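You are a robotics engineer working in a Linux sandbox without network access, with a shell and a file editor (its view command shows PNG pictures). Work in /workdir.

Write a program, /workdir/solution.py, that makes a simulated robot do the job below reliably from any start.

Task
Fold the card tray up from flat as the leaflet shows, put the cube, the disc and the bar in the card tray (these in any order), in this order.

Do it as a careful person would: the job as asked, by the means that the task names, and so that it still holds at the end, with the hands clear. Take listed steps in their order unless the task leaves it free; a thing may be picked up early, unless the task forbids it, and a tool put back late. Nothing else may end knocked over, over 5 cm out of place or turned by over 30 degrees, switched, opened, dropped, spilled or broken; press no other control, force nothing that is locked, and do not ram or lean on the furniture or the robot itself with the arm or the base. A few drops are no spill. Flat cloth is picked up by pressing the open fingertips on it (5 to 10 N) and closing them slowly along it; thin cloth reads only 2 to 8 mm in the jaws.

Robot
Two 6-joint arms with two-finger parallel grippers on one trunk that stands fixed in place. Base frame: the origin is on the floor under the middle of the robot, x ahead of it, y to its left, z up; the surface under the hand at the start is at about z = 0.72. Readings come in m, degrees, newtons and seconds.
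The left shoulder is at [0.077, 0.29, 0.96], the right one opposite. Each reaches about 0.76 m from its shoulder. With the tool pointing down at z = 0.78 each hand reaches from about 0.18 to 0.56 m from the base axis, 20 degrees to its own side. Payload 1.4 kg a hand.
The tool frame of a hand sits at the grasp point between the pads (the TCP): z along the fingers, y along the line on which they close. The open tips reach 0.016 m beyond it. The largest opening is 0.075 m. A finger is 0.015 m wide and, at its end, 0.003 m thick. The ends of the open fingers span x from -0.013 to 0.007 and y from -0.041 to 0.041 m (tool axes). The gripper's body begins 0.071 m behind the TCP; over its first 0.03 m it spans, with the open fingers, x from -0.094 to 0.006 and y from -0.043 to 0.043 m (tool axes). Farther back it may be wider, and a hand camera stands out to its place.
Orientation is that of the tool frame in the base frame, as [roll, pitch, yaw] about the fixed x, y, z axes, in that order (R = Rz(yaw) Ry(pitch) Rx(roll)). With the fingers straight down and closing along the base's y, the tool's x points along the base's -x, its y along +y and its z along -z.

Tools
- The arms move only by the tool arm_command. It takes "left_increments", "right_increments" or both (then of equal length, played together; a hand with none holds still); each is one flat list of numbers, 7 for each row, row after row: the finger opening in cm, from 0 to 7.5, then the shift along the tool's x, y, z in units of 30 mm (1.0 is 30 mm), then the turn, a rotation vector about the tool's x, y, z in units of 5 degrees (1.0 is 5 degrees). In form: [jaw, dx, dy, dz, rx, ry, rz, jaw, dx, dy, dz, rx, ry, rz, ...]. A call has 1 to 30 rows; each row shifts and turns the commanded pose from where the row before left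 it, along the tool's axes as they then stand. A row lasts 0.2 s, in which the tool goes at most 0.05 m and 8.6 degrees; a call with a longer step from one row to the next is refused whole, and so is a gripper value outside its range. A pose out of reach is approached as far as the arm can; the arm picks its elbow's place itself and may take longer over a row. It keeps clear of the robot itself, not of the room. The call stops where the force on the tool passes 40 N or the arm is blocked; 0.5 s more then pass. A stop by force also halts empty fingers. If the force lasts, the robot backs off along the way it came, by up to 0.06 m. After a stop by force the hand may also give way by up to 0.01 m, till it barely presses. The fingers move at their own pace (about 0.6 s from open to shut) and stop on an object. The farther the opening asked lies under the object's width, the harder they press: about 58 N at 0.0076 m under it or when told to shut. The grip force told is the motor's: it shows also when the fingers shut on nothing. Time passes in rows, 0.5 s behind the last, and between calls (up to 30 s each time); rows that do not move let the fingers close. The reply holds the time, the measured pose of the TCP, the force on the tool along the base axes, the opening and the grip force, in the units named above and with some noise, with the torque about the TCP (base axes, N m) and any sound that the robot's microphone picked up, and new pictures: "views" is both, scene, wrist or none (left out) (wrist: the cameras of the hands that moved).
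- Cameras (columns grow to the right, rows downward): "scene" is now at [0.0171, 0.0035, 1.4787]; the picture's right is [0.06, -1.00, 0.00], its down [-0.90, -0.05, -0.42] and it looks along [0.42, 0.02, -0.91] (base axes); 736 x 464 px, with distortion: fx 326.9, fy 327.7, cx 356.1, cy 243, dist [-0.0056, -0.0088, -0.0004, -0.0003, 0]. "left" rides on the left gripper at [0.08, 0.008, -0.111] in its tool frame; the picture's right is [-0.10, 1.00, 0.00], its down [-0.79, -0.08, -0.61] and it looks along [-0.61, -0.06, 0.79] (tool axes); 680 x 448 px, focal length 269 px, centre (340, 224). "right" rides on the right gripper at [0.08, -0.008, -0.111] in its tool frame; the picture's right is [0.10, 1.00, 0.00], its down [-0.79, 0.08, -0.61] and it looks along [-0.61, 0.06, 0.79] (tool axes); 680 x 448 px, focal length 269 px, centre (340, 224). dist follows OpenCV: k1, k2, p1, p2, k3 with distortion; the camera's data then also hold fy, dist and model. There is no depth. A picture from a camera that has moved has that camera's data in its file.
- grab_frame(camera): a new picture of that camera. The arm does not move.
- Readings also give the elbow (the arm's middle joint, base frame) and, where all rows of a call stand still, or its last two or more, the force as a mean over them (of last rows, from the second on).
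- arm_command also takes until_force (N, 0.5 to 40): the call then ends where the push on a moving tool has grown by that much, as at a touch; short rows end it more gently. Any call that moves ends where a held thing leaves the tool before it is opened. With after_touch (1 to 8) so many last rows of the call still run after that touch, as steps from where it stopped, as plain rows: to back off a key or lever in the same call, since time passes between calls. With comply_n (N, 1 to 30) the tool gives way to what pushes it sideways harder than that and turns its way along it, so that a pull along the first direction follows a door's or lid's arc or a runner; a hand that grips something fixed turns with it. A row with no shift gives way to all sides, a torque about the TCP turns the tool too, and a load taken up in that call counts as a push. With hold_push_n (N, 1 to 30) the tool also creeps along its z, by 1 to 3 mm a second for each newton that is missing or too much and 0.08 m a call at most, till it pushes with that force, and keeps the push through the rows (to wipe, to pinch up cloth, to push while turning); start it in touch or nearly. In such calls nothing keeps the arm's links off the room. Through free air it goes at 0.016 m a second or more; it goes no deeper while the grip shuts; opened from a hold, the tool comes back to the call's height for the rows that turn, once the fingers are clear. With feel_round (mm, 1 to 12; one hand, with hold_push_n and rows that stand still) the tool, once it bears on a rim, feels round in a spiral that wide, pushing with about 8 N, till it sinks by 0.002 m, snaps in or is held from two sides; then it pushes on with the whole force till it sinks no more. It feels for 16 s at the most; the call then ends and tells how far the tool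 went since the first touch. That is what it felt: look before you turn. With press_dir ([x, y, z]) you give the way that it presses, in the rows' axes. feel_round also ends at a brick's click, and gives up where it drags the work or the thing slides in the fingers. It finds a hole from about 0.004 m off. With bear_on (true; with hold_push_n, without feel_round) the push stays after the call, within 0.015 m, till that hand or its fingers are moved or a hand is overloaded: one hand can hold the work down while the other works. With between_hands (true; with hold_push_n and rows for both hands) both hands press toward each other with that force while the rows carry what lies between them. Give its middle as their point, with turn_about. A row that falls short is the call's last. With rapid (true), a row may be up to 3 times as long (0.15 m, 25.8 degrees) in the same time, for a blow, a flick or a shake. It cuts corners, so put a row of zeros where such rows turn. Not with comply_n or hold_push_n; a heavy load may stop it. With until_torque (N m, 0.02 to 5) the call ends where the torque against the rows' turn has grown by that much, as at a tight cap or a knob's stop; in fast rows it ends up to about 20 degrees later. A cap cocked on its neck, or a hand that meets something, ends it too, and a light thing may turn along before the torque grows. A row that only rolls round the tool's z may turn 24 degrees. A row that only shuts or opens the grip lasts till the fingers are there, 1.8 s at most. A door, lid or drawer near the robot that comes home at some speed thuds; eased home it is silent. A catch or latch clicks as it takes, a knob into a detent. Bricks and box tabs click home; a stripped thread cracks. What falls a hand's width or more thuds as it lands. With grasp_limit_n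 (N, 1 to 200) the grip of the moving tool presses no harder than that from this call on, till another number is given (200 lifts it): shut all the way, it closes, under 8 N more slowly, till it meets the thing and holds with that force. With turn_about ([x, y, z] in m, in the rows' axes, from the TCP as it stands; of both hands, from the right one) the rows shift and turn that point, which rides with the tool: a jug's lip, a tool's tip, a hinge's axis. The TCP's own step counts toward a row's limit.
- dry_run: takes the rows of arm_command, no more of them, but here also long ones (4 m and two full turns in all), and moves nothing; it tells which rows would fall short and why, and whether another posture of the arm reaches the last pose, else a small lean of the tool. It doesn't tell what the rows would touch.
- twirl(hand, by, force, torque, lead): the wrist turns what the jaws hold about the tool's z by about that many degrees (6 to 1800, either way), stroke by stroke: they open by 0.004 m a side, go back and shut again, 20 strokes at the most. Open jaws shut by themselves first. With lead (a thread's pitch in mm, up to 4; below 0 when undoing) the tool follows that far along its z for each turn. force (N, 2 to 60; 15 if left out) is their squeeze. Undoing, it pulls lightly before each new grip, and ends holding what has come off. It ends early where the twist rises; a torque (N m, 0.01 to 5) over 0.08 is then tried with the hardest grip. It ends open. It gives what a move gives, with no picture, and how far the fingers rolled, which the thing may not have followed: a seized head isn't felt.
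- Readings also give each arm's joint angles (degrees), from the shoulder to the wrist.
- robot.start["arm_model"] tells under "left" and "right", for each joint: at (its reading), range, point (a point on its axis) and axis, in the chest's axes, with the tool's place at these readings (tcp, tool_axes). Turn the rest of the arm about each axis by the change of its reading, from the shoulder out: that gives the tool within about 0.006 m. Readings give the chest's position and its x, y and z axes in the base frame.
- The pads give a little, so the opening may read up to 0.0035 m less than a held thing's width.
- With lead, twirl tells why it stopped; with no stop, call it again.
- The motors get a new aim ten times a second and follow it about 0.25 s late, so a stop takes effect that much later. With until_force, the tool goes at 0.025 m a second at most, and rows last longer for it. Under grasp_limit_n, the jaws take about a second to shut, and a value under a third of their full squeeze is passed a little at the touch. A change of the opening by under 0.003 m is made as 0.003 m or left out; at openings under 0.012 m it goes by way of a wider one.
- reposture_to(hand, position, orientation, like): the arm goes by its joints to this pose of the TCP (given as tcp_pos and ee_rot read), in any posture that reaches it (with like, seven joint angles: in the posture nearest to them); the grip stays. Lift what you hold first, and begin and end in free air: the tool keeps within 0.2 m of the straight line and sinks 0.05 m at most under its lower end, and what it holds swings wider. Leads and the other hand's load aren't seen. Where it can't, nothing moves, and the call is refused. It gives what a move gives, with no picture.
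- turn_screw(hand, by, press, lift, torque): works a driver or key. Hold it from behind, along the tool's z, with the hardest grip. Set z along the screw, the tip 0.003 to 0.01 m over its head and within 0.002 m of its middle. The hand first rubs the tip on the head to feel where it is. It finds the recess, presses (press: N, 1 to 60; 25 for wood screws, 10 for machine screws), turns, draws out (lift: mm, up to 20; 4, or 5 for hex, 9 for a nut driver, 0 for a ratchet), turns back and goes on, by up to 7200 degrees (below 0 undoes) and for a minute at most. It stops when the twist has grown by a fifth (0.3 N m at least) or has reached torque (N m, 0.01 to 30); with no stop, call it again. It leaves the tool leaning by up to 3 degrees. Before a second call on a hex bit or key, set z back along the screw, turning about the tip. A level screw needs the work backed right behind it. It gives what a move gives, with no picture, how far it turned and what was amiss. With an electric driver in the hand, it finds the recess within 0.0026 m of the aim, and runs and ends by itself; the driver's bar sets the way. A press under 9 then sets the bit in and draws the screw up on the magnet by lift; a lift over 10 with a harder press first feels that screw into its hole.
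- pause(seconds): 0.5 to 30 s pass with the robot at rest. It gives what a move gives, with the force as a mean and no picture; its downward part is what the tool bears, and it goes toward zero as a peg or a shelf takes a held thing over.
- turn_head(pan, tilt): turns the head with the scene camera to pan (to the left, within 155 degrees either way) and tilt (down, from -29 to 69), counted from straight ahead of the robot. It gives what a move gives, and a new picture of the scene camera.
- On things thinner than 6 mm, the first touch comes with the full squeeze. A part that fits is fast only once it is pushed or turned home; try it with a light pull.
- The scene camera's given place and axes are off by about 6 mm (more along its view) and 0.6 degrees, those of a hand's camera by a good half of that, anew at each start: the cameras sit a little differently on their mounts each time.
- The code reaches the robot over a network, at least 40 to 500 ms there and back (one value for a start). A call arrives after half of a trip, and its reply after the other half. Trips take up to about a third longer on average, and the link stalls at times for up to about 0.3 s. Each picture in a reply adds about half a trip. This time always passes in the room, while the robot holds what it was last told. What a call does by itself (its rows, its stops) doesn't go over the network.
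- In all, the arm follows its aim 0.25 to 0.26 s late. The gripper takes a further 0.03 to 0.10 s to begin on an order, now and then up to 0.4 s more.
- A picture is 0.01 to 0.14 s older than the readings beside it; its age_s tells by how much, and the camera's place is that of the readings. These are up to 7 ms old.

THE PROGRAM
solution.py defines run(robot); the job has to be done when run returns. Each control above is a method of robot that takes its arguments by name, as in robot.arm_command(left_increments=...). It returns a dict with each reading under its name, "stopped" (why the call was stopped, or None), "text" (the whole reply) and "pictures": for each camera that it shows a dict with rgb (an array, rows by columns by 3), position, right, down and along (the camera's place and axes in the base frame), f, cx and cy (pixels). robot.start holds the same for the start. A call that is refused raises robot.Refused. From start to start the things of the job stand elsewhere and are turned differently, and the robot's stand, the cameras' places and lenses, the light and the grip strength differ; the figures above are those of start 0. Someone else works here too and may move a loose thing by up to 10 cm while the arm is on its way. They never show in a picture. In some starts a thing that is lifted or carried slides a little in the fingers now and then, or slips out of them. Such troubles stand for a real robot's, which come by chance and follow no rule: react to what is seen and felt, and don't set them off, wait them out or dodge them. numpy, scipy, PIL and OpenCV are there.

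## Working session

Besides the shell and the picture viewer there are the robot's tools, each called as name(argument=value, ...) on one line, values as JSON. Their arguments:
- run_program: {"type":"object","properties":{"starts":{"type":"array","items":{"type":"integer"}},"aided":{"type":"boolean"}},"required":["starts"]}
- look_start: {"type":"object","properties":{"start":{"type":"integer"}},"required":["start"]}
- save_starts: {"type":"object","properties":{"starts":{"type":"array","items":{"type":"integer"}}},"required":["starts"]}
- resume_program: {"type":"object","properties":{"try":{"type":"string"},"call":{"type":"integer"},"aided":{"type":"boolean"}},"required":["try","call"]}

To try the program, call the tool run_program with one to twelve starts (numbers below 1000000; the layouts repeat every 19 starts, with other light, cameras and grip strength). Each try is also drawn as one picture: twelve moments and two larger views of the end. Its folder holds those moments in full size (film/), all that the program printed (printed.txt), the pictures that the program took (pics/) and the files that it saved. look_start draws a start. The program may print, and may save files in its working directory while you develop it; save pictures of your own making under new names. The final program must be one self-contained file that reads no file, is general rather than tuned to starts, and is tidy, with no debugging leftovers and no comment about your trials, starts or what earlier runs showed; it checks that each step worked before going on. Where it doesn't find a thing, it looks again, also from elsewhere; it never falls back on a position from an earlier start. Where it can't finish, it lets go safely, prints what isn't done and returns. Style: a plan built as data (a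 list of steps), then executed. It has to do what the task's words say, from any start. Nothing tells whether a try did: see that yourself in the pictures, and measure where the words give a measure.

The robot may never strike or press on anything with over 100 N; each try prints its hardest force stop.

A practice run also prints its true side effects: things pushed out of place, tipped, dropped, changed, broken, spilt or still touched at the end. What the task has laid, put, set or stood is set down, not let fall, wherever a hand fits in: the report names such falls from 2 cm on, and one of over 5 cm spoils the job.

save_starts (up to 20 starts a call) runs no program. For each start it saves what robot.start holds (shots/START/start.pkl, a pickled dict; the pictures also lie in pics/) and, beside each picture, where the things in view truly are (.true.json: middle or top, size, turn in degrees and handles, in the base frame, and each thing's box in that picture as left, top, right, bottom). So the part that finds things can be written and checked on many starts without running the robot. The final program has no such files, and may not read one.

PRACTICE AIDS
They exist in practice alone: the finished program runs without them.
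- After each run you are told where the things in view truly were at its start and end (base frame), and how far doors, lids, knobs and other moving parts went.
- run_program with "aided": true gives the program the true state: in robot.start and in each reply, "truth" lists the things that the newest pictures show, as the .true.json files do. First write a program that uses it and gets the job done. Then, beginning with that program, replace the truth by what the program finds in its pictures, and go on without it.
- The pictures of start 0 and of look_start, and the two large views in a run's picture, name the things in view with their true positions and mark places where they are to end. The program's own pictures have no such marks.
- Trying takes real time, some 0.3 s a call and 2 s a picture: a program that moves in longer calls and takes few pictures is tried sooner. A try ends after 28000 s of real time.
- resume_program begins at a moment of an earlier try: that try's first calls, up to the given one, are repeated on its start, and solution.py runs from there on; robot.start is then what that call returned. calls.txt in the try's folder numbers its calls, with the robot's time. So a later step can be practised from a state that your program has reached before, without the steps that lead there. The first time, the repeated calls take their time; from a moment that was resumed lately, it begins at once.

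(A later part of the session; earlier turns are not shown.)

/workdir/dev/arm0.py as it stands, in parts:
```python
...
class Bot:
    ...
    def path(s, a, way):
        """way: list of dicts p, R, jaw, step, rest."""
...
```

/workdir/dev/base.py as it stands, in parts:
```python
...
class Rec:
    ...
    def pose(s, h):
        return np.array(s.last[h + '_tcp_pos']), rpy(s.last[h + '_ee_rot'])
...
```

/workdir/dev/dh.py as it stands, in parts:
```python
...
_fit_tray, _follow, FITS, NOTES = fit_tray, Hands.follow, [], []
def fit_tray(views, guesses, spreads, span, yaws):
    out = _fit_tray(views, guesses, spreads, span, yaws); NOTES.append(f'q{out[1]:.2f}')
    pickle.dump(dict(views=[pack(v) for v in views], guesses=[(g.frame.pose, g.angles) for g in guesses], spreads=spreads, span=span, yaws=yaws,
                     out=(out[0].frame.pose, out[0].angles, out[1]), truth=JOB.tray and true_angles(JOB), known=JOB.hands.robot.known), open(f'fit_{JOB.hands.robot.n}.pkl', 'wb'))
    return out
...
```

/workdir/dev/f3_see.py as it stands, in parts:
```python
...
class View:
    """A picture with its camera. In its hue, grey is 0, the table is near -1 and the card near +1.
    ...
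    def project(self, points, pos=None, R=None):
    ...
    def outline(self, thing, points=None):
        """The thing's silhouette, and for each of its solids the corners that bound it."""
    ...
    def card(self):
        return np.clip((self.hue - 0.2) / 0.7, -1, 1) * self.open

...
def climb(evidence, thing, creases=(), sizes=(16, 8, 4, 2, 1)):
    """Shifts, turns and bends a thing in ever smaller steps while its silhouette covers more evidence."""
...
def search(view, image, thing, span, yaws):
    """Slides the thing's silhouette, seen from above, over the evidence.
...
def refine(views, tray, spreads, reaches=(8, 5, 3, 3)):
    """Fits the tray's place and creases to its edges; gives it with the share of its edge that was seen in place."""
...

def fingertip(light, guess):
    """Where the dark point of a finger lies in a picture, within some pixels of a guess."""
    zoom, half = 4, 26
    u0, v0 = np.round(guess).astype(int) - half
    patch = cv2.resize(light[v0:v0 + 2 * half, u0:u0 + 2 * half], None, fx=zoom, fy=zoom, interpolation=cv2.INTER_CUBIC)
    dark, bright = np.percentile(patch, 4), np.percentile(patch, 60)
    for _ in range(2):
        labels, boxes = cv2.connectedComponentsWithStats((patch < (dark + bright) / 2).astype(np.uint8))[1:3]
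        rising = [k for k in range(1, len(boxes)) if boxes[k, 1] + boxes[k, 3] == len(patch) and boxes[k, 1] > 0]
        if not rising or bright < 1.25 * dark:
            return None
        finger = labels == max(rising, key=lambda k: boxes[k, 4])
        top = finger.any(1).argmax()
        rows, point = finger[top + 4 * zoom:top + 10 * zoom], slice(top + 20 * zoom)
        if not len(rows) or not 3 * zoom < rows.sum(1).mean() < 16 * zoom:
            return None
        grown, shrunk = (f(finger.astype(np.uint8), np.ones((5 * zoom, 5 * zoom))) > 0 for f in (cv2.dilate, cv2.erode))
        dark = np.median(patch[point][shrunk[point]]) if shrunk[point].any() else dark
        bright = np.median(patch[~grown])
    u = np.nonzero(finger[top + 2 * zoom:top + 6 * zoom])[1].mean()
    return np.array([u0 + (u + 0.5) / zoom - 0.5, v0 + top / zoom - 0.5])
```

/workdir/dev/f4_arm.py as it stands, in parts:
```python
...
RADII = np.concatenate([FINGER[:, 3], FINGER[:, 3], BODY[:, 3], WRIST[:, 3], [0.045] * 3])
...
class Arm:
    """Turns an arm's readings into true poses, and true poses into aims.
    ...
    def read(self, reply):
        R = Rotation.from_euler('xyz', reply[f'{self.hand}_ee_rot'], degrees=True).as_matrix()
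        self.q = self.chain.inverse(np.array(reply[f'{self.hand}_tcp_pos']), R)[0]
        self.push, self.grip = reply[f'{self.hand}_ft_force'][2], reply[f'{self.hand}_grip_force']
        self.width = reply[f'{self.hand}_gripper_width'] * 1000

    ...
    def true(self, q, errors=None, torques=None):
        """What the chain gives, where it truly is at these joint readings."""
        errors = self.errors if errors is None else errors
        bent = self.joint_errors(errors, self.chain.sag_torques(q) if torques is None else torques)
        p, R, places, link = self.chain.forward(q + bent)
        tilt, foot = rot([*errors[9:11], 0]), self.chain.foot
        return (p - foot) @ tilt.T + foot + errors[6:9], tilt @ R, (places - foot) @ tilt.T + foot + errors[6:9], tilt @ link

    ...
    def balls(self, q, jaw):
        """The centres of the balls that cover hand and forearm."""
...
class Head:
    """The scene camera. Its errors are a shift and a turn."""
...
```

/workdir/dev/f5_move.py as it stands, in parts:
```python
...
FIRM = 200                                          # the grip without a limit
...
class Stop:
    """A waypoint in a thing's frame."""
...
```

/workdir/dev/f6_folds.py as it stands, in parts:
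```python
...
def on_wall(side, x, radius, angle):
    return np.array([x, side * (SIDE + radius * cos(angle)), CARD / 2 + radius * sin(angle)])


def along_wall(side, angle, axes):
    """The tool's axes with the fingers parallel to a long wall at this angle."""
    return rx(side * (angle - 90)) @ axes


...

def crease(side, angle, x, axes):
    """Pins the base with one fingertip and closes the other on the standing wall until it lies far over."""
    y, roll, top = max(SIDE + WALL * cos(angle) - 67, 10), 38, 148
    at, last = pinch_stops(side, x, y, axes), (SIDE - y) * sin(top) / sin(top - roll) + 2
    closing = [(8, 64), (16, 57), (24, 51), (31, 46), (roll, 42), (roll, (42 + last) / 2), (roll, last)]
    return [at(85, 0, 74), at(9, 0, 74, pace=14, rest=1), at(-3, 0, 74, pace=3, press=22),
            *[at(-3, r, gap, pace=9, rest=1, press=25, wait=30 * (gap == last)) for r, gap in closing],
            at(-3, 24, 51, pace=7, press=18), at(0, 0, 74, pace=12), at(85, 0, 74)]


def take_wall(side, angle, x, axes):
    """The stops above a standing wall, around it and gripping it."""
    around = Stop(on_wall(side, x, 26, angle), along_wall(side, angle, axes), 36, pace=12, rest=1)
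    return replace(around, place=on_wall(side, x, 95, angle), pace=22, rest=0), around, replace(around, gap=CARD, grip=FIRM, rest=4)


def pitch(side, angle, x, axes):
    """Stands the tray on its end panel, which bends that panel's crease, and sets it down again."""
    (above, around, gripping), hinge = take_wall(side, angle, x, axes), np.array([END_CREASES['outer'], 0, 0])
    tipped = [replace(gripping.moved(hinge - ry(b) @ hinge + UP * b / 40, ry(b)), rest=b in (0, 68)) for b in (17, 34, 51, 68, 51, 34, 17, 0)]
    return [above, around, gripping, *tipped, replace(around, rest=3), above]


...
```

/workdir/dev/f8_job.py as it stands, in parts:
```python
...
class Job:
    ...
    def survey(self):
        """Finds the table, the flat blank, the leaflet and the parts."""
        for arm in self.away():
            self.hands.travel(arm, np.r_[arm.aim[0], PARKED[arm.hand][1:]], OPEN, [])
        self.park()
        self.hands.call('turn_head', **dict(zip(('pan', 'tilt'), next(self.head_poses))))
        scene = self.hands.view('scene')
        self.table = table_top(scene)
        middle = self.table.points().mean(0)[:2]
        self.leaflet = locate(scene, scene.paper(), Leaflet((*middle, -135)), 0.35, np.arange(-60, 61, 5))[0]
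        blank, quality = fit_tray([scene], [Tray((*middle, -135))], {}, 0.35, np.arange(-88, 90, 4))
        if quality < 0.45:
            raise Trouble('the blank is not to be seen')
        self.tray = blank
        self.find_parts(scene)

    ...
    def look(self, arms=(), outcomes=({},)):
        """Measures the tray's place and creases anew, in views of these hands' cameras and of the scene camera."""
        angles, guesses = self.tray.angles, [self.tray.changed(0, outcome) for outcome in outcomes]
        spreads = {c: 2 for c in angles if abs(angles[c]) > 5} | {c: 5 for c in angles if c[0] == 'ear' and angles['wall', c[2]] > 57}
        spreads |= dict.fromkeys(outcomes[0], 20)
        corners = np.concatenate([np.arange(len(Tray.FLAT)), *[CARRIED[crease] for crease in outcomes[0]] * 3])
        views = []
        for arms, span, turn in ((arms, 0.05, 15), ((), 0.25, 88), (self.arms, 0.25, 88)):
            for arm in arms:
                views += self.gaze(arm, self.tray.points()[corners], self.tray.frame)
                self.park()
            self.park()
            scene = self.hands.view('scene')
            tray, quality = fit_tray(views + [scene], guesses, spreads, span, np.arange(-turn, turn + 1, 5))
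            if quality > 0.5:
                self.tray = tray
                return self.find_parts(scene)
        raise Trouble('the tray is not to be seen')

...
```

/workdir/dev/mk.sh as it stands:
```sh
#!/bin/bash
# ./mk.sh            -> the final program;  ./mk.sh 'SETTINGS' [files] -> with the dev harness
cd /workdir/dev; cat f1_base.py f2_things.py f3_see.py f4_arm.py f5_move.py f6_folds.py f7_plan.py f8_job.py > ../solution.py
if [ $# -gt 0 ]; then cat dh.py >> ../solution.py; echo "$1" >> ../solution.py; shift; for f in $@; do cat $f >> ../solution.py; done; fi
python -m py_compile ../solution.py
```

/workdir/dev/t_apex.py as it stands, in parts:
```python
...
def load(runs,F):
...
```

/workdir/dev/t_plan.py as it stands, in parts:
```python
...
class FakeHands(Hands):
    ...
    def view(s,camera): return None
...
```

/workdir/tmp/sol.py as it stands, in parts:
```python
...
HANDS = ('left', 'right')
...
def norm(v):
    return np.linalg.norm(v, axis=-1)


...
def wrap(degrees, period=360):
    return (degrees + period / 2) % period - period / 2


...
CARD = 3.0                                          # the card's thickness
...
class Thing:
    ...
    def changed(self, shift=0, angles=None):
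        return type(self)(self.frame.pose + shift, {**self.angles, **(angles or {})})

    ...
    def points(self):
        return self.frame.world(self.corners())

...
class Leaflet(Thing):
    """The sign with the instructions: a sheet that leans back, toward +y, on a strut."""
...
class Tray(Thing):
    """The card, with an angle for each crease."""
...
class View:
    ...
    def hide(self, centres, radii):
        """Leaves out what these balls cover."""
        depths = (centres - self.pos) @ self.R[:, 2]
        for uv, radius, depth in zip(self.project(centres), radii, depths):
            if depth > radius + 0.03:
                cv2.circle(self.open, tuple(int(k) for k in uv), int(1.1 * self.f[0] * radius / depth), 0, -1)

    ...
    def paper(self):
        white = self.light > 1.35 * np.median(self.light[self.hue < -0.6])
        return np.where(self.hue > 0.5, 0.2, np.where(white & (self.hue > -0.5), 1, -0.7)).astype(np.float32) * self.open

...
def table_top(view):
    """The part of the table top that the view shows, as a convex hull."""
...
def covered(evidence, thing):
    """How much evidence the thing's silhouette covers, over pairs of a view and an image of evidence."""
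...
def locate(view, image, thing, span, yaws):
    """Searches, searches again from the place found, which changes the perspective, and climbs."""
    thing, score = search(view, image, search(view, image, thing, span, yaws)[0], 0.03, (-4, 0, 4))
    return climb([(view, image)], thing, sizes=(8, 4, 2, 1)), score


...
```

```bash
cd /workdir/dev; cat t_plan.py mkworlds.py; python - <<'E'
import pickle
d=pickle.load(open('/workdir/runs/065_start0/state_256.pkl','rb'))
print(d['start']['arm_model']['left']['range'], d['start']['arm_model']['right']['range'])
E
ls /workdir /workdir/shots | head -80
```

```text
"""dev: runs the plan against an ideal kinematic world, on the saved layouts"""
import sys,pickle,json,time,numpy as np
src=''.join(open(f'/workdir/dev/{f}.py').read() for f in 'f1_base f2_things f3_see f4_arm f5_move f6_folds f7_plan f8_job'.split())
open('/workdir/tmp/sol.py','w').write(src); exec(compile(src,'/workdir/tmp/sol.py','exec'))
np.set_printoptions(precision=3,suppress=True,linewidth=200)
WORLDS=pickle.load(open('/workdir/dev/worlds.pkl','rb'))
class Robot:
    Refused=RuntimeError
    def __init__(s,n): s.start=pickle.load(open(f'/workdir/shots/{n}/start.pkl','rb'))
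class FakeHands(Hands):
    rows=0
    def call(s,control,**kw): return {}
    def view(s,camera): return None
    def play(s,arm,rows,limit=FIRM,**o):
        p,R=arm.chain.forward(np.vstack([arm.aim,rows[:,:6]]))[:2]
        if norm(np.diff(p,axis=0)).max()>0.05 or norm(rotvec(R[:-1].swapaxes(1,2)@R[1:])).max()>8.6: print('  LONG ROW',norm(np.diff(p,axis=0)).max(),norm(rotvec(R[:-1].swapaxes(1,2)@R[1:])).max())
        arm.aim=arm.q=rows[-1,:6]; arm.jaw=rows[-1,6]; arm.width=arm.jaw or s.expect; arm.push=np.nan; s.rows+=len(rows)
    def follow(s,arm,frame,stops):
        s.expect=stops[-1].gap; s.last=arm.hand,stops; Hands.follow(s,arm,frame,stops)
class FakeJob(Job):
    def __init__(s,n):
        Job.__init__(s,Robot(n)); s.hands.__class__=FakeHands; s.hands.expect=0; s.w=WORLDS[n]; s.story=[]
    def survey(s):
        for arm in s.away(): s.hands.travel(arm,np.r_[arm.aim[0],PARKED[arm.hand][1:]],OPEN,[])
        s.park(); w=s.w
        s.table,s.tray,s.leaflet=Table(w['table']),Tray(w['tray']),Leaflet(w['leaflet']); s.parts={k:k(w[k.name]) for k in PARTS}
    def calibrate(s): s.calibrated=True
    def check_tray(s,arm): pass
    def spot(s,view,part): s.parts[type(part)]=part; return part
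    def look(s,arms=(),outcomes=({},)):
        for arm in arms:
            if not s.gaze(arm,s.tray.points(),s.tray.frame): s.story.append('NOGAZE')
        s.park(); s.tray=s.tray.changed(0,outcomes[0]); o=outcomes[0]
        if len(o)==3: s.hands.heard+=['click']*2
        hand=(arms[0].hand if arms else s.hands.last[0])[0]
        if o: c=list(o)[0]; s.story.append(f"{hand}:{c[0][0]}{''.join('+' if k>0 else '-' for k in c[1:])}{o[c]:.0f}")
        elif arms: s.story.append(f"[{hand} {s.tray.frame.pose[0]:.2f},{s.tray.frame.pose[1]:.2f},{wrap(s.tray.frame.yaw):.0f}]")
        else: s.story.append(f"{hand}:part{len(s.placed)}")
PLAN[0].act,PLAN[1].act=FakeJob.survey,FakeJob.calibrate
if __name__=='__main__':
    for n in map(int,sys.argv[1:]) if sys.argv[1:] else range(19):
        t=time.time(); job=FakeJob(n); undone=carry_out(job,PLAN)
        print(n,np.array(job.w['tray']),' '.join(job.story),'| UNDONE '+undone[0].aim if undone else '| ok',f'{time.time()-t:.0f}s rows {job.hands.rows}',flush=True)
import sys,pickle,json,time,numpy as np,os
src=''.join(open(f'/workdir/dev/{f}.py').read() for f in 'f1_base f2_things f3_see f4_arm'.split()); exec(src)
np.set_printoptions(precision=3,suppress=True,linewidth=200)
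W={}
for n in range(10):
    L=pickle.load(open(f'/workdir/runs/056_start{n}/log.pkl','rb')); o=L[-1][2]
    scene=Head().view(o['pictures']['scene']); table=table_top(scene); middle=table.points().mean(0)[:2]
    leaflet=locate(scene, scene.paper(), Leaflet((*middle, -135)), 0.35, np.arange(-60, 61, 5))[0]
    T={t['name']:t for t in L[0][2]['truth']+o['truth']}
    w=dict(table=table.points()[:,:2],leaflet=leaflet.frame.pose)
    for name,key,dy in (('card tray','tray',0),('cube','cube',0),('disc','disc',0),('bar','bar',90)):
        w[key]=np.array([*T[name]['centre'][:2],T[name]['yaw']+dy])
    W[n]=w; print(n,w['leaflet'],w['tray'],w['bar'],w['cube'],w['disc'])
pickle.dump(W,open('worlds.pkl','wb'))
[[-148.0, 173.0], [-88.0, 118.0], [0.0, 0.0], [2.0, 175.0], [-88.0, 88.0], [2.0, 178.0], [-118.0, 118.0]] [[-148.0, 173.0], [-88.0, 118.0], [0.0, 0.0], [2.0, 175.0], [-88.0, 88.0], [2.0, 178.0], [-118.0, 118.0]]
/workdir:
__pycache__
dev
pics
runs
shots
solution.py
start0
tmp

/workdir/shots:
0
1
10
11
12
13
14
15
16
17
18
2
3
4
5
6
7
8
9
```

```bash
cd /workdir/dev; ls ../shots/12 ../shots/12/pics; cat > mkworlds2.py <<'E'
import sys,pickle,json,time,glob,numpy as np,os
src=''.join(open(f'/workdir/dev/{f}.py').read() for f in 'f1_base f2_things f3_see f4_arm'.split()); exec(src)
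np.set_printoptions(precision=3,suppress=True,linewidth=200)
W=pickle.load(open('worlds.pkl','rb'))
for n in range(10,19):
    o=pickle.load(open(f'/workdir/shots/{n}/start.pkl','rb'))
    scene=Head().view(o['pictures']['scene'])
    for h in HANDS:
        a=Arm(o,h); scene.hide(a.balls(a.q,a.width),RADII+0.003)
    table=table_top(scene); middle=table.points().mean(0)[:2]
    leaflet=locate(scene, scene.paper(), Leaflet((*middle, -135)), 0.35, np.arange(-60, 61, 5))[0]
    T={}
    for f in glob.glob(f'/workdir/shots/{n}/pics/*.true.json'):
        j=json.load(open(f)); T.update({t['name']:t for t in (j if isinstance(j,list) else j['things'])})
    w=dict(table=table.points()[:,:2],leaflet=leaflet.frame.pose)
    try:
        for name,key,dy in (('card tray','tray',0),('cube','cube',0),('disc','disc',0),('bar','bar',90)):
            w[key]=np.array([*T[name]['centre'][:2],T[name]['yaw']+dy])
    except KeyError as e: print(n,'missing',e); continue
    W[n]=w; print(n,w['leaflet'],w['tray'],w['bar'],w['cube'],w['disc'])
pickle.dump(W,open('worlds.pkl','wb'))
E
python mkworlds2.py
python - <<'E'
s=open('/workdir/dev/f6_folds.py').read()
old=s[s.index("def crease("):s.index("def take_wall")]
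open('/workdir/dev/old_crease.py','w').write(old)
s=s.replace(old,'')
new='''def crease(side, angle, x, axes):
    """Grips the standing wall and holds it far over for a while."""
    def at(radius, angle, gap=CARD, **more):
        return Stop(on_wall(side, x, radius, angle), along_wall(side, angle, axes), gap, **more)

    return [*take_wall(side, angle, x, axes), *[at(23, a, grip=FIRM, pace=15, wait=30 * (a == 146)) for a in (98, 114, 130, 146, 126, 106, 87)],
            at(24, 87, 40, rest=3), at(90, 87, 40)]


'''
s=s.replace("def pitch(side",new+"def pitch(side")
open('/workdir/dev/f6_folds.py','w').write(s)
E
(python t_plan.py 0 1 2 3 4 5 6 7 8 > ../tmp/p1.txt 2>&1 & python t_plan.py 9 10 11 12 13 14 15 16 17 18 > ../tmp/p2.txt 2>&1; wait); cat ../tmp/p1.txt ../tmp/p2.txt | cut -c1-420
```

```text
../shots/12:
pics
start.pkl

../shots/12/pics:
000_left.json
000_left.png
000_left.true.json
000_right.json
000_right.png
000_right.true.json
000_scene.json
000_scene.png
000_scene.true.json
10 [   0.493   -0.459 -141.939] [   0.384   -0.102 -132.   ] [  0.578   0.119 -77.   ] [ 0.686 -0.085 31.   ] [   0.667    0.176 -100.   ]
11 [   0.421   -0.285 -121.561] [   0.292   -0.041 -131.   ] [ 0.479  0.188 14.   ] [  0.522   0.077 147.   ] [  0.678   0.117 105.   ]
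12 [   0.001   -0.501 -178.476] [   0.323   -0.147 -164.   ] [  0.735  -0.018 -59.   ] [  0.542   0.105 125.   ] [  0.644  -0.122 100.   ]
13 [   0.538   -0.22  -142.317] [   0.358   -0.118 -133.   ] [ 0.638  0.109 11.   ] [   0.568    0.022 -164.   ] [   0.504    0.112 -119.   ]
14 [   0.723   -0.199 -192.549] [   0.396   -0.134 -122.   ] [ 0.619 -0.156 38.   ] [0.381 0.068 3.   ] [   0.646    0.028 -162.   ]
15 [   0.485   -0.472 -130.72 ] [   0.374   -0.175 -129.   ] [  0.505   0.056 164.   ] [ 0.638 -0.044 37.   ] [   0.693    0.094 -121.   ]
16 [   0.663   -0.171 -138.159] [   0.448   -0.158 -158.   ] [ 0.707  0.012 88.   ] [  0.55   0.2  175.  ] [  0.486   0.078 108.   ]
17 [   0.549   -0.28  -126.756] [   0.318   -0.131 -165.   ] [  0.715   0.043 -47.   ] [   0.403    0.051 -155.   ] [ 0.579 -0.029 83.   ]
18 [   0.774   -0.066 -188.829] [   0.455   -0.091 -166.   ] [ 0.632  0.239 87.   ] [ 0.688  0.019 19.   ] [ 0.667  0.118 31.   ]
0 [   0.326   -0.109 -165.   ] r:w+13 r:w+26 r:w+72 r:w-13 r:w-26 r:w-72 r:w+87 r:w-87 [r 0.35,-0.12,-100] r:e++90 l:e-+90 r:e+-90 [r 0.33,-0.12,90] r:e--90 r:o-31 r:o-90 r:o+31 l:o+90 l:part1 l:part2 l:part3 | ok 7s rows 2496
1 [   0.28    -0.202 -126.   ] r:w+13 r:w+26 [r 0.31,-0.08,-110] r:w+72 r:w-13 r:w-26 [r 0.35,-0.18,-140] r:w-72 r:w+87 r:w-87 l:e--90 [r 0.37,-0.04,-90] r:e++90 l:e-+90 r:e+-90 r:o+31 r:o+90 l:o-31 l:o-90 l:part1 l:part2 l:part3 | ok 6s rows 2544
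2 [   0.429   -0.195 -111.   ] r:w+13 r:w+26 [r 0.39,-0.16,-150] r:w+72 r:w-13 r:w-26 r:w-72 r:w+87 r:w-87 l:e--90 [r 0.37,-0.12,-90] r:e++90 l:e-+90 r:e+-90 r:o+31 r:o+90 r:o-31 l:o-90 l:part1 l:part2 l:part2 r:part3 | ok 12s rows 2536
3 [   0.375   -0.205 -137.   ] r:w+13 r:w+26 [r 0.37,-0.16,-150] r:w+72 r:w-13 r:w-26 r:w-72 r:w+87 r:w-87 l:e--90 [r 0.37,-0.14,-100] r:e++90 r:e+-90 [r 0.45,-0.10,130] r:e-+90 r:o+31 l:o+90 r:o-31 [r 0.45,-0.06,90] r:o-90 l:part1 l:part2 r:part2 r:part3 | ok 15s rows 2723
4 [   0.345   -0.142 -100.   ] r:w+13 r:w+26 [r 0.37,-0.14,-140] r:w+72 r:w-13 r:w-26 r:w-72 r:w+87 r:w-87 l:e--90 [r 0.37,-0.12,-90] r:e++90 l:e-+90 r:e+-90 r:o+31 r:o+90 r:o-31 l:o-90 l:part1 l:part2 l:part3 | ok 9s rows 2502
5 [   0.341   -0.108 -114.   ] r:w+13 r:w+26 r:w+72 r:w-13 r:w-26 [r 0.39,-0.14,-120] r:w-72 r:w+87 r:w-87 r:e++90 l:e--90 [r 0.33,-0.06,-90] l:e-+90 r:e+-90 r:o+31 r:o+90 l:o-31 l:o-90 l:part1 r:part2 l:part3 | ok 7s rows 2495
6 [   0.404   -0.052 -149.   ] r:w+13 r:w+26 r:w+72 r:w-13 r:w-26 r:w-72 r:w+87 r:w-87 l:e--90 [r 0.39,-0.04,-90] r:e++90 l:e-+90 r:e+-90 r:o+31 r:o+90 l:o-31 l:o-90 l:part1 l:part2 l:part3 | ok 6s rows 2412
7 [   0.305   -0.135 -102.   ] r:w+13 r:w+26 r:w+72 [r 0.39,-0.14,-120] r:w-13 r:w-26 r:w-72 r:w+87 r:w-87 r:e++90 l:e--90 [r 0.37,-0.12,-90] l:e-+90 r:e+-90 r:o+31 r:o+90 r:o-31 l:o-90 l:part1 l:part2 l:part3 | ok 7s rows 2522
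8 [   0.332   -0.21  -168.   ] r:w+13 r:w+26 r:w+72 r:w-13 r:w-26 r:w-72 r:w+87 r:w-87 [r 0.43,-0.24,-120] r:e++90 r:e+-90 [r 0.37,-0.20,100] r:e--90 r:e-+90 r:o+31 l:o+90 r:o-31 r:o-90 r:part1 r:part2 r:part3 | ok 5s rows 2415
9 [  0.442  -0.201 -99.   ] r:w+13 r:w+26 [r 0.39,-0.16,-150] r:w+72 r:w-13 r:w-26 r:w-72 r:w+87 r:w-87 l:e--90 [r 0.41,-0.18,-110] r:e++90 r:e+-90 [r 0.33,-0.20,90] r:e-+90 r:o-31 r:o-90 r:o+31 l:o+90 r:part1 l:part2 r:part3 | ok 8s rows 2570
10 [   0.384   -0.102 -132.   ] r:w+13 r:w+26 r:w+72 r:w-13 r:w-26 r:w-72 r:w+87 r:w-87 l:e--90 [r 0.39,-0.12,-100] r:e++90 r:e+-90 [r 0.37,-0.20,100] r:e-+90 r:o+31 l:o+90 r:o-31 r:o-90 l:part1 r:part2 l:part2 r:part3 | ok 10s rows 2574
crease the long walls square: there is no room to go on
crease the long walls square: there is no room to go on
crease the long walls square: there is no room to go on
crease the long walls square: there is no room to go on
crease the long walls square: there is no room to go on
crease the long walls square: there is no room to go on
crease the long walls square: there is no room to go on
11 [   0.292   -0.041 -131.   ] r:w+13 r:w+26 r:w+72 r:w-13 r:w-26 [r 0.37,-0.12,-130] r:w-72 r:w+87 | UNDONE crease the long walls square 10s rows 749
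12 [   0.323   -0.147 -164.   ] r:w+13 r:w+26 r:w+72 r:w-13 r:w-26 r:w-72 r:w+87 r:w-87 [r 0.35,-0.12,-100] r:e++90 l:e-+90 r:e+-90 [r 0.39,-0.06,-100] l:e--90 r:o+31 r:o+90 l:o-31 l:o-90 l:part0 l:part1 l:part2 r:part3 | ok 10s rows 2566
13 [   0.358   -0.118 -133.   ] r:w+13 r:w+26 [l 0.35,-0.10,-130] r:w+72 r:w-13 r:w-26 r:w-72 r:w+87 r:w-87 l:e--90 [l 0.33,-0.08,70] l:e+-90 l:e++90 [r 0.31,-0.24,80] [r 0.31,-0.24,80] [r 0.31,-0.24,80] [r 0.31,-0.24,80] [r 0.31,-0.24,80] [r 0.31,-0.24,80] [r 0.31,-0.24,80] [r 0.31,-0.24,80] [r 0.31,-0.24,80] [r 0.31,-0.24,80] | UNDONE swing the ears in 15s rows 2076
14 [   0.396   -0.134 -122.   ] r:w-13 r:w-26 r:w-72 r:w+13 r:w+26 [r 0.35,-0.08,-180] r:w+72 r:w-87 r:w+87 [r 0.37,-0.18,-130] r:e++90 l:e--90 [r 0.37,-0.18,-110] r:e+-90 [r 0.33,-0.18,-110] [r 0.31,-0.22,-110] [r 0.33,-0.18,-110] [r 0.31,-0.22,-110] [r 0.33,-0.18,-110] [r 0.31,-0.22,-110] [r 0.33,-0.18,-110] [r 0.31,-0.22,-110] [r 0.33,-0.18,-110] | UNDONE swing the ears in 22s rows 2107
15 [   0.374   -0.175 -129.   ] r:w+13 r:w+26 r:w+72 r:w-13 r:w-26 r:w-72 r:w+87 r:w-87 r:e++90 l:e--90 [r 0.37,-0.18,-110] r:e+-90 [r 0.37,-0.20,100] r:e-+90 r:o+31 l:o+90 r:o-31 r:o-90 r:part1 r:part2 l:part2 r:part3 | ok 7s rows 2606
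16 [   0.448   -0.158 -158.   ] r:w+13 r:w+26 r:w+72 r:w-13 r:w-26 r:w-72 r:w+87 r:w-87 [r 0.35,-0.12,-100] r:e++90 l:e-+90 r:e+-90 [r 0.37,-0.14,100] r:e--90 r:o-31 r:o-90 r:o+31 l:o+90 l:part0 r:part1 l:part2 l:part3 | ok 8s rows 2611
17 [   0.318   -0.131 -165.   ] r:w+13 r:w+26 r:w+72 r:w-13 r:w-26 r:w-72 r:w+87 r:w-87 [r 0.39,-0.20,-110] r:e++90 r:e+-90 l:e--90 [r 0.33,-0.20,90] r:e-+90 r:o-31 r:o-90 r:o+31 l:o+90 l:part0 l:part1 r:part2 r:part3 | ok 5s rows 2470
swing the ears in: there is no room to go on
swing the ears in: there is no room to go on
swing the ears in: there is no room to go on
swing the ears in: there is no room to go on
swing the ears in: there is no room to go on
swing the ears in: there is no room to go on
swing the ears in: there is no room to go on
swing the ears in: there is no room to go on
swing the ears in: there is no room to go on
swing the ears in: there is no room to go on
swing the ears in: there is no room to go on
swing the ears in: there is no room to go on
swing the ears in: there is no room to go on
swing the ears in: there is no room to go on
18 [   0.455   -0.091 -166.   ] r:w-13 r:w-26 r:w-72 r:w+13 r:w+26 r:w+72 r:w-87 r:w+87 | UNDONE swing the ears in 164s rows 720
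```

```bash
cd /workdir/dev; ./mk.sh 'RESUME="065_start0/state_256.pkl"; FIRST=3; UNTIL=99; ACTS=7; VERBOSE="wrist"'
```

```text
(no output)
```

resume_program(try="065_start0", call=256, aided=true)

```text
start 0: the program ran to its end; ended at 1021 s after 65 calls; force stops 0; side effects: none; picture: runs/068_start0/film.png
truly, at the start (base frame, m): card tray middle [0.326, -0.109, 0.721], turned -165.0 degrees; cube middle [0.438, 0.164, 0.736], turned 66.0 degrees; card tray inside top [0.327, -0.113, 0.723], turned -165.0 degrees; disc middle [0.531, 0.146, 0.73], turned 163.0 degrees; bar middle [0.557, 0.08, 0.729], turned 144.0 degrees; card tray front wall middle [0.303, -0.024, 0.721], turned to 0.0 degrees (shut 90.0, open 0.0); card tray back wall middle [0.348, -0.195, 0.721], turned to 0.0 degrees (shut 90.0, open 0.0); card tray right outer wall middle [0.205, -0.141, 0.721], turned to 0.0 degrees (shut 90.0, open 0.0); card tray left outer wall middle [0.446, -0.077, 0.721], turned to 0.0 degrees (shut 90.0, open 0.0); card tray right front ear middle [0.185, -0.057, 0.721], turned to 0.0 degrees (shut 90.0, open 0.0); card tray left front ear middle [0.421, 0.006, 0.721], turned to 0.0 degrees (shut 90.0, open 0.0); card tray right wall top middle [0.176, -0.149, 0.721], turned to 0.0 degrees (shut 90.0, open 0.0); card tray left wall top middle [0.475, -0.07, 0.721], turned to 0.0 degrees (shut 90.0, open 0.0); card tray right back ear middle [0.23, -0.225, 0.721], turned to 0.0 degrees (shut 90.0, open 0.0); card tray left back ear middle [0.466, -0.162, 0.721], turned to 0.0 degrees (shut 90.0, open 0.0); card tray right inner wall middle [0.147, -0.157, 0.721], turned to 0.0 degrees (shut 90.0, open 0.0)
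truly, at the end (base frame, m): card tray middle [0.304, -0.058, 0.721], turned -168.0 degrees; cube middle [0.438, 0.164, 0.736], turned 66.0 degrees; card tray inside top [0.305, -0.062, 0.723], turned -168.0 degrees; disc middle [0.531, 0.146, 0.73], turned 163.0 degrees; bar middle [0.557, 0.08, 0.729], turned 144.0 degrees; black hose plug middle [0.174, -0.518, 0.727], turned 45.0 degrees; black air hose middle [0.076, -0.421, 0.724]; red hose plug middle [0.148, -0.558, 0.727], turned 45.0 degrees; red air hose middle [0.043, -0.453, 0.724]; card tray right back ear middle [0.199, -0.148, 0.746], turned to -8.1 degrees (shut 90.0, open 0.0); yellow hose plug middle [0.115, -0.592, 0.727], turned 45.0 degrees; yellow air hose middle [0.01, -0.486, 0.724]; card tray front wall middle [0.29, 0.011, 0.747], turned to 70.0 degrees (shut 90.0, open 0.0); card tray back wall middle [0.317, -0.12, 0.748], turned to 86.5 degrees (shut 90.0, open 0.0); card tray right front ear middle [0.17, -0.01, 0.744], turned to -9.1 degrees (shut 90.0, open 0.0); card tray left front ear middle [0.409, 0.039, 0.744], turned to -9.1 degrees (shut 90.0, open 0.0)
truly, parts that move: card tray front wall turns from 90 (shut) to 0 (open) degrees: 0 at the start, 0 to 145.6 on the way, 70 at the end; card tray back wall turns from 90 (shut) to 0 (open) degrees: 0 at the start, 0 to 144.9 on the way, 86.5 at the end; card tray right outer wall turns from 90 (shut) to 0 (open) degrees: 0 at the start, 0 to 0.8 on the way, 0.5 at the end; card tray left outer wall turns from 90 (shut) to 0 (open) degrees: 0 at the start, 0 to 0.3 on the way, 0.2 at the end; card tray right front ear turns from 90 (shut) to 0 (open) degrees: 0 at the start, -21.1 to 0.1 on the way, -9.1 at the end; card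 tray left front ear turns from 90 (shut) to 0 (open) degrees: 0 at the start, -21.1 to 0.2 on the way, -9.1 at the end; card tray right wall top turns from 90 (shut) to 0 (open) degrees: 0 at the start, 0 to 0.2 on the way, 0.1 at the end; card tray left wall top turns from 90 (shut) to 0 (open) degrees: 0 at the start, -0.1 to 0.1 on the way, 0 at the end
265 t729 crease r11@258 q0.75 (0.321,-0.094,-165) err [0.  0.2] -0 w- 70/70 w+ 87/86 e-+ -8/-8 e++ -6/-8 
274 t784 crease r11@267 q0.82 (0.318,-0.078,-164) err [-0.3  1.2] 1 w- 87/87 w+ 73/73 e-- 0/-9 e+- -7/-9 
283 t839 crease r11@276 q0.67 (0.314,-0.070,-165) err [-4.5 14.6] -0 w- 89/71 w+ 69/86 e-+ -14/-8 e+- -2/-9 e++ -12/-8 
292 t893 crease r11@285 q0.65 (0.310,-0.062,-166) err [-3.1 16.3] -0 w+ 67/86 e++ -15/-8 
302 t948 crease r11@294 q0.65 (0.306,-0.050,-168) err [-4.1 17.7] 0 e-+ -17/-8 
311 t965 crease q0.66 (0.306,-0.050,-168) err [-4.4 17.7] 0 
crease the long walls square: the tray is not where it was
321 t1020 crease r11@313 q0.64 (0.300,-0.039,-168) err [-3.8 18.8] -0 w- 93/70 w+ 63/86 
halt
```

```bash
cd /workdir/dev; python lg.py 068 257 275; grep -l creep ../runs/03[5-9]*/solution.py 2>/dev/null; cat ../runs/039*/printed.txt | head -20 | cut -c1-200; ls ../runs/068_start0 ../runs/068_start0/pics | head -60
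```

```text
257 r 11 tip [ 0.9 92.4 91.2] h178 t4 r18 F [ 3.5 -1.6  0.5] jaw 36/36.0 g0 bw=71 fw=74 
259 r 30 tip [-4.1 40.2 19.1] h-175 t3 r-55 F [ 0.8 -0.1 10. ] jaw 0/2.3 g58 bw=142 fw=73 lbe=-7 rbe=-7 
260 r P tip [-2.3 41.3 16.1] h-176 t3 r-56 F [ 0.3 -0.3  3.2] jaw 0/2.0 g58  
261 r 22 tip [-5.9 66.9 86.7] h179 t6 r3 F [-0.6  0.4 -1.7] jaw 40/40.0 g0 bw=86 lbe=-8 fw=70 rbe=-8 
262 r 11 tip [ 51.3   9.8 138.7] h-121 t-9 r-20 F [-1.1 -1.7 -2. ] jaw 75/75.1 g0 fw=70 bw=86 rbe=-8 lbe=-8 
264 r 17 tip [170.7 259.  237.7] h137 t14 r-0 F [-1.3  1.4  1.2] jaw 75/75.1 g0 rbe=-8 bw=86 
266 r 16 tip [ -2.  -88.7  90.8] h-179 t5 r-19 F [ 6.   5.2 -0.4] jaw 36/36.0 g0 fw=70 bw=86 lbe=-8 rbe=-8 
268 r 30 tip [ -1.5 -35.1  20.1] h175 t3 r57 F [-1.8  2.6  9.9] jaw 0/2.6 g58 fw=142 bw=76 lfe=-8 rfe=-8 lbe=-8 rbe=-8 
269 r P tip [ -0.8 -35.2  17.9] h175 t3 r57 F [-0.5  0.5  4.8] jaw 0/2.0 g58  
270 r 20 tip [ -1.6 -56.7  86.2] h180 t5 r-2 F [-0.1  0.4 -2.8] jaw 40/40.0 g0 fw=87 lfe=-9 bw=73 rfe=-9 lbe=-8 rbe=-8 
271 r 9 tip [ 62.8 -28.4 135. ] h-134 t1 r-20 F [-3.3 -3.6 -0.2] jaw 75/75.1 g0 fw=87 rfe=-9 bw=73 rbe=-8 lfe=-9 lbe=-8 
273 r 15 tip [172.4 261.1 238. ] h137 t14 r0 F [-3.   1.7  1.9] jaw 75/75.1 g0 rbe=-8 bw=73 
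275 r 11 tip [ 1.3 83.3 89.5] h178 t5 r17 F [ 4.8 -0.6  1.7] jaw 36/36.0 g0 bw=73 lbe=-8 rbe=-8 fw=87 lfe=-9 rfe=-9 
../runs/036_start10/solution.py
../runs/037_start10/solution.py
../runs/039_start10/solution.py
149 30 (144.5, -13.8, array([-1.6,  1.5,  9.2])) -> 88.2
149 30 (140.1, -7.3, array([ 7.7, -9.8, 31.9])) -> 83.7
 58 air: r aim [ 38.8 -33.6  50.5] at [ 39.1 -32.9  49.9] F [-4.1  1.1 -1.6] | bw=84 fw=78 lfe=-12 rfe=-12 tray [12.5 22.  13. ] 26 10
 59 set: r aim [ -2.  -63.   91.4] at [ -4.4 -59.4  90.3] F [-0.6  0.2 -2.6] | bw=83 fw=88 lfe=-12 rfe=-12 tray [0. 0. 1.] 0 0
MARK placed 59
 62 hold: l aim [-120.    -0.   -12.6] at [-122.6   -2.3   -0.6] F [-4.2 -8.2 22.5] | bw=83 fw=88 lfe=-12 rfe=-12 tray [-0.3  1.   2. ] 0 0
MARK held 62
 63 grip 0.0088: r aim [138.5  56.4  29.7] at [139.6  56.7  29.4] F [ 0.2 -0.3 -1.1] | bw=85 fw=88 lfe=-12 rbe=7 rfe=-12 tray [0. 0. 2.] 0 0
 64 153 0.0028: r aim [55.7 42.5 30.2] at [55.3 42.2 31.5] F [-2.7  2.4 -0.9] | bw=87 fw=88 lfe=-12 rbe=152 rfe=-12 tray [0. 0. 3.] 0 1
 66 off: | bw=84 fw=88 lfe=-12 rbe=91 rfe=-12 tray [1.  0.3 2. ] -1 0
 67 grip 0.0119: r aim [132.5 -57.2  29.7] at [133.7 -58.4  30.4] F [ 1.  -4.1  0.5] | bw=84 fw=88 lfe=-12 rbe=91 tray [1.  0.3 2. ] -1 0
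 68 152 0.0024: r aim [ 61.3 -44.6  30.1] at [ 60.6 -44.1  31. ] F [-2.7  2.1  2. ] | bw=84 fw=88 lfe=-12 rbe=91 rfe=151 tray [1.  0.3 1. ] -1 0
 70 off: | bw=84 fw=88 lfe=-12 rbe=91 rfe=91 tray [1.  0.3 1. ] -1 0
MARK ears 70
 74 pitch 30: r aim [ 78.9 -62.3  43.7] at [ 88.5 -64.7  43.5] F [-2.1  2.8 -0.1] | bw=84 fw=88 lfe=-12 rbe=90 rfe=90 row=24 rwt=2 tray [25.6 -2.  48. ] -1 27
 75 pitch 50: r aim [ 94.7 -62.3  48.3] at [103.9 -64.4  46.3] F [0.1 2.1 2.2] | bw=84 fw=89 lfe=-12 rbe=90 rfe=90 row=47 tray [46.2 -1.3 74. ] -2 47
 76 pitch 68: r aim [109.4 -62.3  47.5] at [112.6 -63.2  45.9] F [0.8 0.5 3.5] | bw=84 fw=89 lfe=-12 rbe=90 rfe=90 row=66 tray [65.1 -2.1 92. ] -1 67
 77 off: | bw=84 fw=88 lfe=-12 rbe=90 rfe=90 row=31 tray [-2.2  0.4  2. ] 1 0
MARK pitched 77
 80 hold: l aim [-55.   -0.  -13.4] at [-58.4  -1.3  -1. ] F [-6.8 -5.6 23.1] | bw=84 fw=88 lfe=-12 rbe=90 rfe=90 tray [0. 0. 1.] 0 0
../runs/068_start0:
calls.txt
film
film.png
fit_265.pkl
fit_274.pkl
fit_283.pkl
fit_292.pkl
fit_302.pkl
fit_311.pkl
fit_321.pkl
log.pkl
pics
printed.txt
resumed.txt
solution.py
state_265.pkl
state_274.pkl
state_283.pkl
state_292.pkl
state_302.pkl
state_311.pkl
state_321.pkl

../runs/068_start0/pics:
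300_scene.json
300_scene.png
301_right.json
301_right.png
302_right.json
302_right.png
303_right.json
303_right.png
306_right.json
306_right.png
307_right.json
307_right.png
308_right.json
308_right.png
309_right.json
309_right.png
310_scene.json
310_scene.png
311_right.json
311_right.png
312_right.json
312_right.png
313_right.json
313_right.png
316_right.json
316_right.png
317_right.json
317_right.png
318_right.json
318_right.png
319_right.json
319_right.png
320_scene.json
320_scene.png
321_right.json
```

```bash
cd /workdir/dev
python - <<'E'
s=open('f3_see.py').read()
old=s[s.index("def fit_tray"):s.index("def fingertip(")]
new='''def fit_tray(views, tray, outcomes, span, yaws):
    """The tray that fits the views best, near its last place and with any of the outcomes; the last view shows it whole."""
    angles, evidence = tray.angles, [(view, view.card()) for view in views]
    spreads = {c: 2 for c in angles if abs(angles[c]) > 5} | {c: 6 for c in angles if c[0] == 'ear' and angles['wall', c[2]] > 57}
    spreads |= {c: 12 for c in angles if c[0] == 'wall' and angles[c] > 57} | dict.fromkeys(outcomes[0], 20)
    found = [climb(evidence, search(*evidence[-1], tray.changed(0, outcome), span, yaws)[0], sizes=(4, 2)) for outcome in outcomes]
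    loose = [crease for crease, spread in spreads.items() if spread > 10]
    return refine(views, climb(evidence, max(found, key=partial(covered, evidence)), loose, (4, 2, 1)), spreads)


'''
s=s.replace(old,new); open('f3_see.py','w').write(s)
s=open('f8_job.py').read()
old=s[s.index("        angles, guesses = self.tray.angles"):s.index("        corners = np.concatenate([np.arange(len(Tray.FLAT))")]
s=s.replace(old,'')
s=s.replace("fit_tray(views + [scene], guesses, spreads, span,","fit_tray(views + [scene], self.tray, outcomes, span,")
s=s.replace("fit_tray([scene], [Tray((*middle, -135))], {}, 0.35,","fit_tray([scene], Tray((*middle, -135)), [{}], 0.35,")
open('f8_job.py','w').write(s)
s=open('dh.py').read()
s=s.replace("def fit_tray(views, guesses, spreads, span, yaws):\n    out = _fit_tray(views, guesses, spreads, span, yaws)","def fit_tray(views, tray, outcomes, span, yaws):\n    out = _fit_tray(views, tray, outcomes, span, yaws)")
s=s.replace("guesses=[(g.frame.pose, g.angles) for g in guesses], spreads=spreads, span","tray=(tray.frame.pose, tray.angles), outcomes=outcomes, span")
open('dh.py','w').write(s)
E
cat > t_refit.py <<'E'
"""dev: python t_refit.py files... -> refits saved views; -d draws the last one"""
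import sys,pickle,time,numpy as np
exec(''.join(open(f'/workdir/dev/{f}.py').read() for f in 'f1_base f2_things f3_see'.split()))
np.set_printoptions(precision=1,suppress=True,linewidth=200)
def short(c): return c[0][0] + ''.join('+' if k > 0 else '-' for k in c[1:])
def load(f):
    d=pickle.load(open(f,'rb')); vs=[]
    for v in d['views']:
        w=View.__new__(View); w.__dict__.update({k:x.astype(np.float32) if k in('hue','light','open') else x for k,x in v.items()}); vs.append(w)
    d['views']=vs
    if 'tray' not in d:
        cs=[c for c,s in d['spreads'].items() if s==20]; d['tray']=d['guesses'][-1]; d['outcomes']=[{c:g[1][c] for c in cs} for g in d['guesses']]
    return d
def errs(d,t):
    K=d['known'].get('card tray')
    if not K or not d['truth']: return '',0
    e=(t.frame.pose[:2]-K['centre'][:2])*1000; bad={c:(a,d['truth'][c]) for c,a in t.angles.items() if abs(a-d['truth'][c])>4}
    return f"err {e} {wrap(t.frame.yaw-K['yaw'],180):.0f} "+' '.join(f'{short(c)} {a:.0f}/{b:.0f}' for c,(a,b) in bad.items()), max([norm(e)]+[abs(a-b)/2 for a,b in bad.values()])
def draw(d,t,name='/workdir/tmp/a.png'):
    ims=[]
    for v in d['views']:
        im=np.dstack([np.clip(v.light*(1-.3*v.hue),0,255),v.light,np.clip(v.light*(1+.3*v.hue),0,255)])*(0.5+0.5*v.open[...,None]); im=np.ascontiguousarray(im.astype(np.uint8)); uv=v.project(t.points())
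        z=2 if v.dist is not None else 1
        im=cv2.resize(im,None,fx=z,fy=z,interpolation=cv2.INTER_CUBIC); uv=(uv+.5)*z-.5
        for h in v.outline(t)[1]: cv2.polylines(im,[(uv[h]*16).astype(np.int32)],True,(0,0,255),1,cv2.LINE_AA,4)
        c=uv.mean(0); x0,y0=int(np.clip(c[0]-300,0,im.shape[1]-600)),int(np.clip(c[1]-210,0,im.shape[0]-420)); ims.append(im[y0:y0+420,x0:x0+600])
    cv2.imwrite(name,np.hstack(ims))
if __name__=='__main__':
    for f in [a for a in sys.argv[1:] if a[0]!='-']:
        d=load(f); t0=time.time(); t,q=fit_tray(d['views'],Tray(*d['tray']),d['outcomes'],d['span'],d['yaws']); e,size=errs(d,t)
        if size>3 or '-q' not in sys.argv: print(f.split('runs/')[-1],len(d['views']),f'q{q:.2f} (was {d["out"][2]:.2f})',e,f'{time.time()-t0:.1f}s')
    if '-d' in sys.argv: draw(d,t)
E
python t_refit.py ../runs/068*/fit_*.pkl -d
```

```text
068_start0/fit_265.pkl 2 q0.76 (was 0.75) err [0.  0.2] -0  0.2s
068_start0/fit_274.pkl 2 q0.83 (was 0.82) err [-0.3  1.3] 0 e-- 0/-9 0.2s
068_start0/fit_283.pkl 2 q0.66 (was 0.67) err [-4.5 14.7] -0 e+- -2/-9 e-+ -14/-8 e-- -1/-9 w+ 69/86 w- 90/71 0.2s
068_start0/fit_292.pkl 2 q0.66 (was 0.65) err [-3.1 16.4] -0 e++ -15/-8 e+- -2/-9 e-+ -17/-8 e-- -2/-9 w+ 66/86 w- 91/71 0.2s
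068_start0/fit_302.pkl 2 q0.65 (was 0.65) err [-4.2 17.7] 0 e++ -16/-8 e+- -2/-9 e-+ -17/-8 e-- -0/-9 w+ 64/86 w- 92/70 0.2s
068_start0/fit_311.pkl 2 q0.66 (was 0.66) err [-4.4 17.7] 0 e++ -16/-8 e+- -2/-9 e-+ -18/-8 e-- -1/-9 w+ 65/86 w- 91/70 0.2s
068_start0/fit_321.pkl 2 q0.64 (was 0.64) err [-3.8 18.9] -0 e++ -16/-8 e+- -2/-9 e-+ -18/-8 e-- -0/-9 w+ 63/86 w- 93/70 0.2s
```

```bash
cd /workdir/dev; cat > /workdir/tmp/q.py <<'E'
import sys; sys.path.insert(0,'/workdir/dev')
from t_refit import *
d=load('/workdir/runs/068_start0/fit_283.pkl'); print(d['tray'],d['outcomes'])
t,q=fit_tray(d['views'],Tray(*d['tray']),d['outcomes'],d['span'],d['yaws'])
K=d['known']['card tray']; T=Tray((*K['centre'][:2],K['yaw']),d['truth'])
ev=[(v,v.card()) for v in d['views']]
print([covered([e],t) for e in ev],[covered([e],T) for e in ev])
for o in d['outcomes']:
    g=search(*ev[-1],Tray(*d['tray']).changed(0,o),d['span'],d['yaws'])[0]; print(errs(d,g)[0]); g=climb(ev,g,sizes=(4,2)); print(errs(d,g)[0],covered(ev,g))
draw(d,t,'/workdir/tmp/b.png'); draw(d,T); cv2.imwrite('/workdir/tmp/a.png',np.vstack([cv2.imread('/workdir/tmp/b.png'),cv2.imread('/workdir/tmp/a.png')]))
E
python /workdir/tmp/q.py
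```

```text
(array([   0.3,   -0.1, -164.5]), {('inner', 1): 0.0, ('inner', -1): 0.0, ('top', 1): 0.0, ('top', -1): 0.0, ('outer', 1): 0.0, ('outer', -1): 0.0, ('ear', 1, 1): np.float64(-6.205047440658743), ('ear', 1, -1): np.float64(-7.07456685213096), ('ear', -1, 1): np.float64(-8.488688320771375), ('ear', -1, -1): np.float64(0.08108435578486484), ('wall', 1): np.float64(73.16022624351056), ('wall', -1): np.float64(86.64465567654575)}) [{('wall', 1): np.float64(87.0)}, {('wall', 1): np.float64(73.16022624351056)}]
[55927.64752373095, 6560.302776047261] [57860.088899464536, 6764.03323266469]
err [-1.3  0.8] 1 e-- 0/-9 w- 87/71
err [-7.1 -0.8] -0 e-- 0/-9 w- 87/71 63477.182999016455
err [ 5.1 13.6] 1 e-- 0/-9 w+ 73/86 w- 87/71
err [-16.1   7.7] -0 e-- 0/-9 w+ 73/86 w- 87/71 63759.778975919595
```

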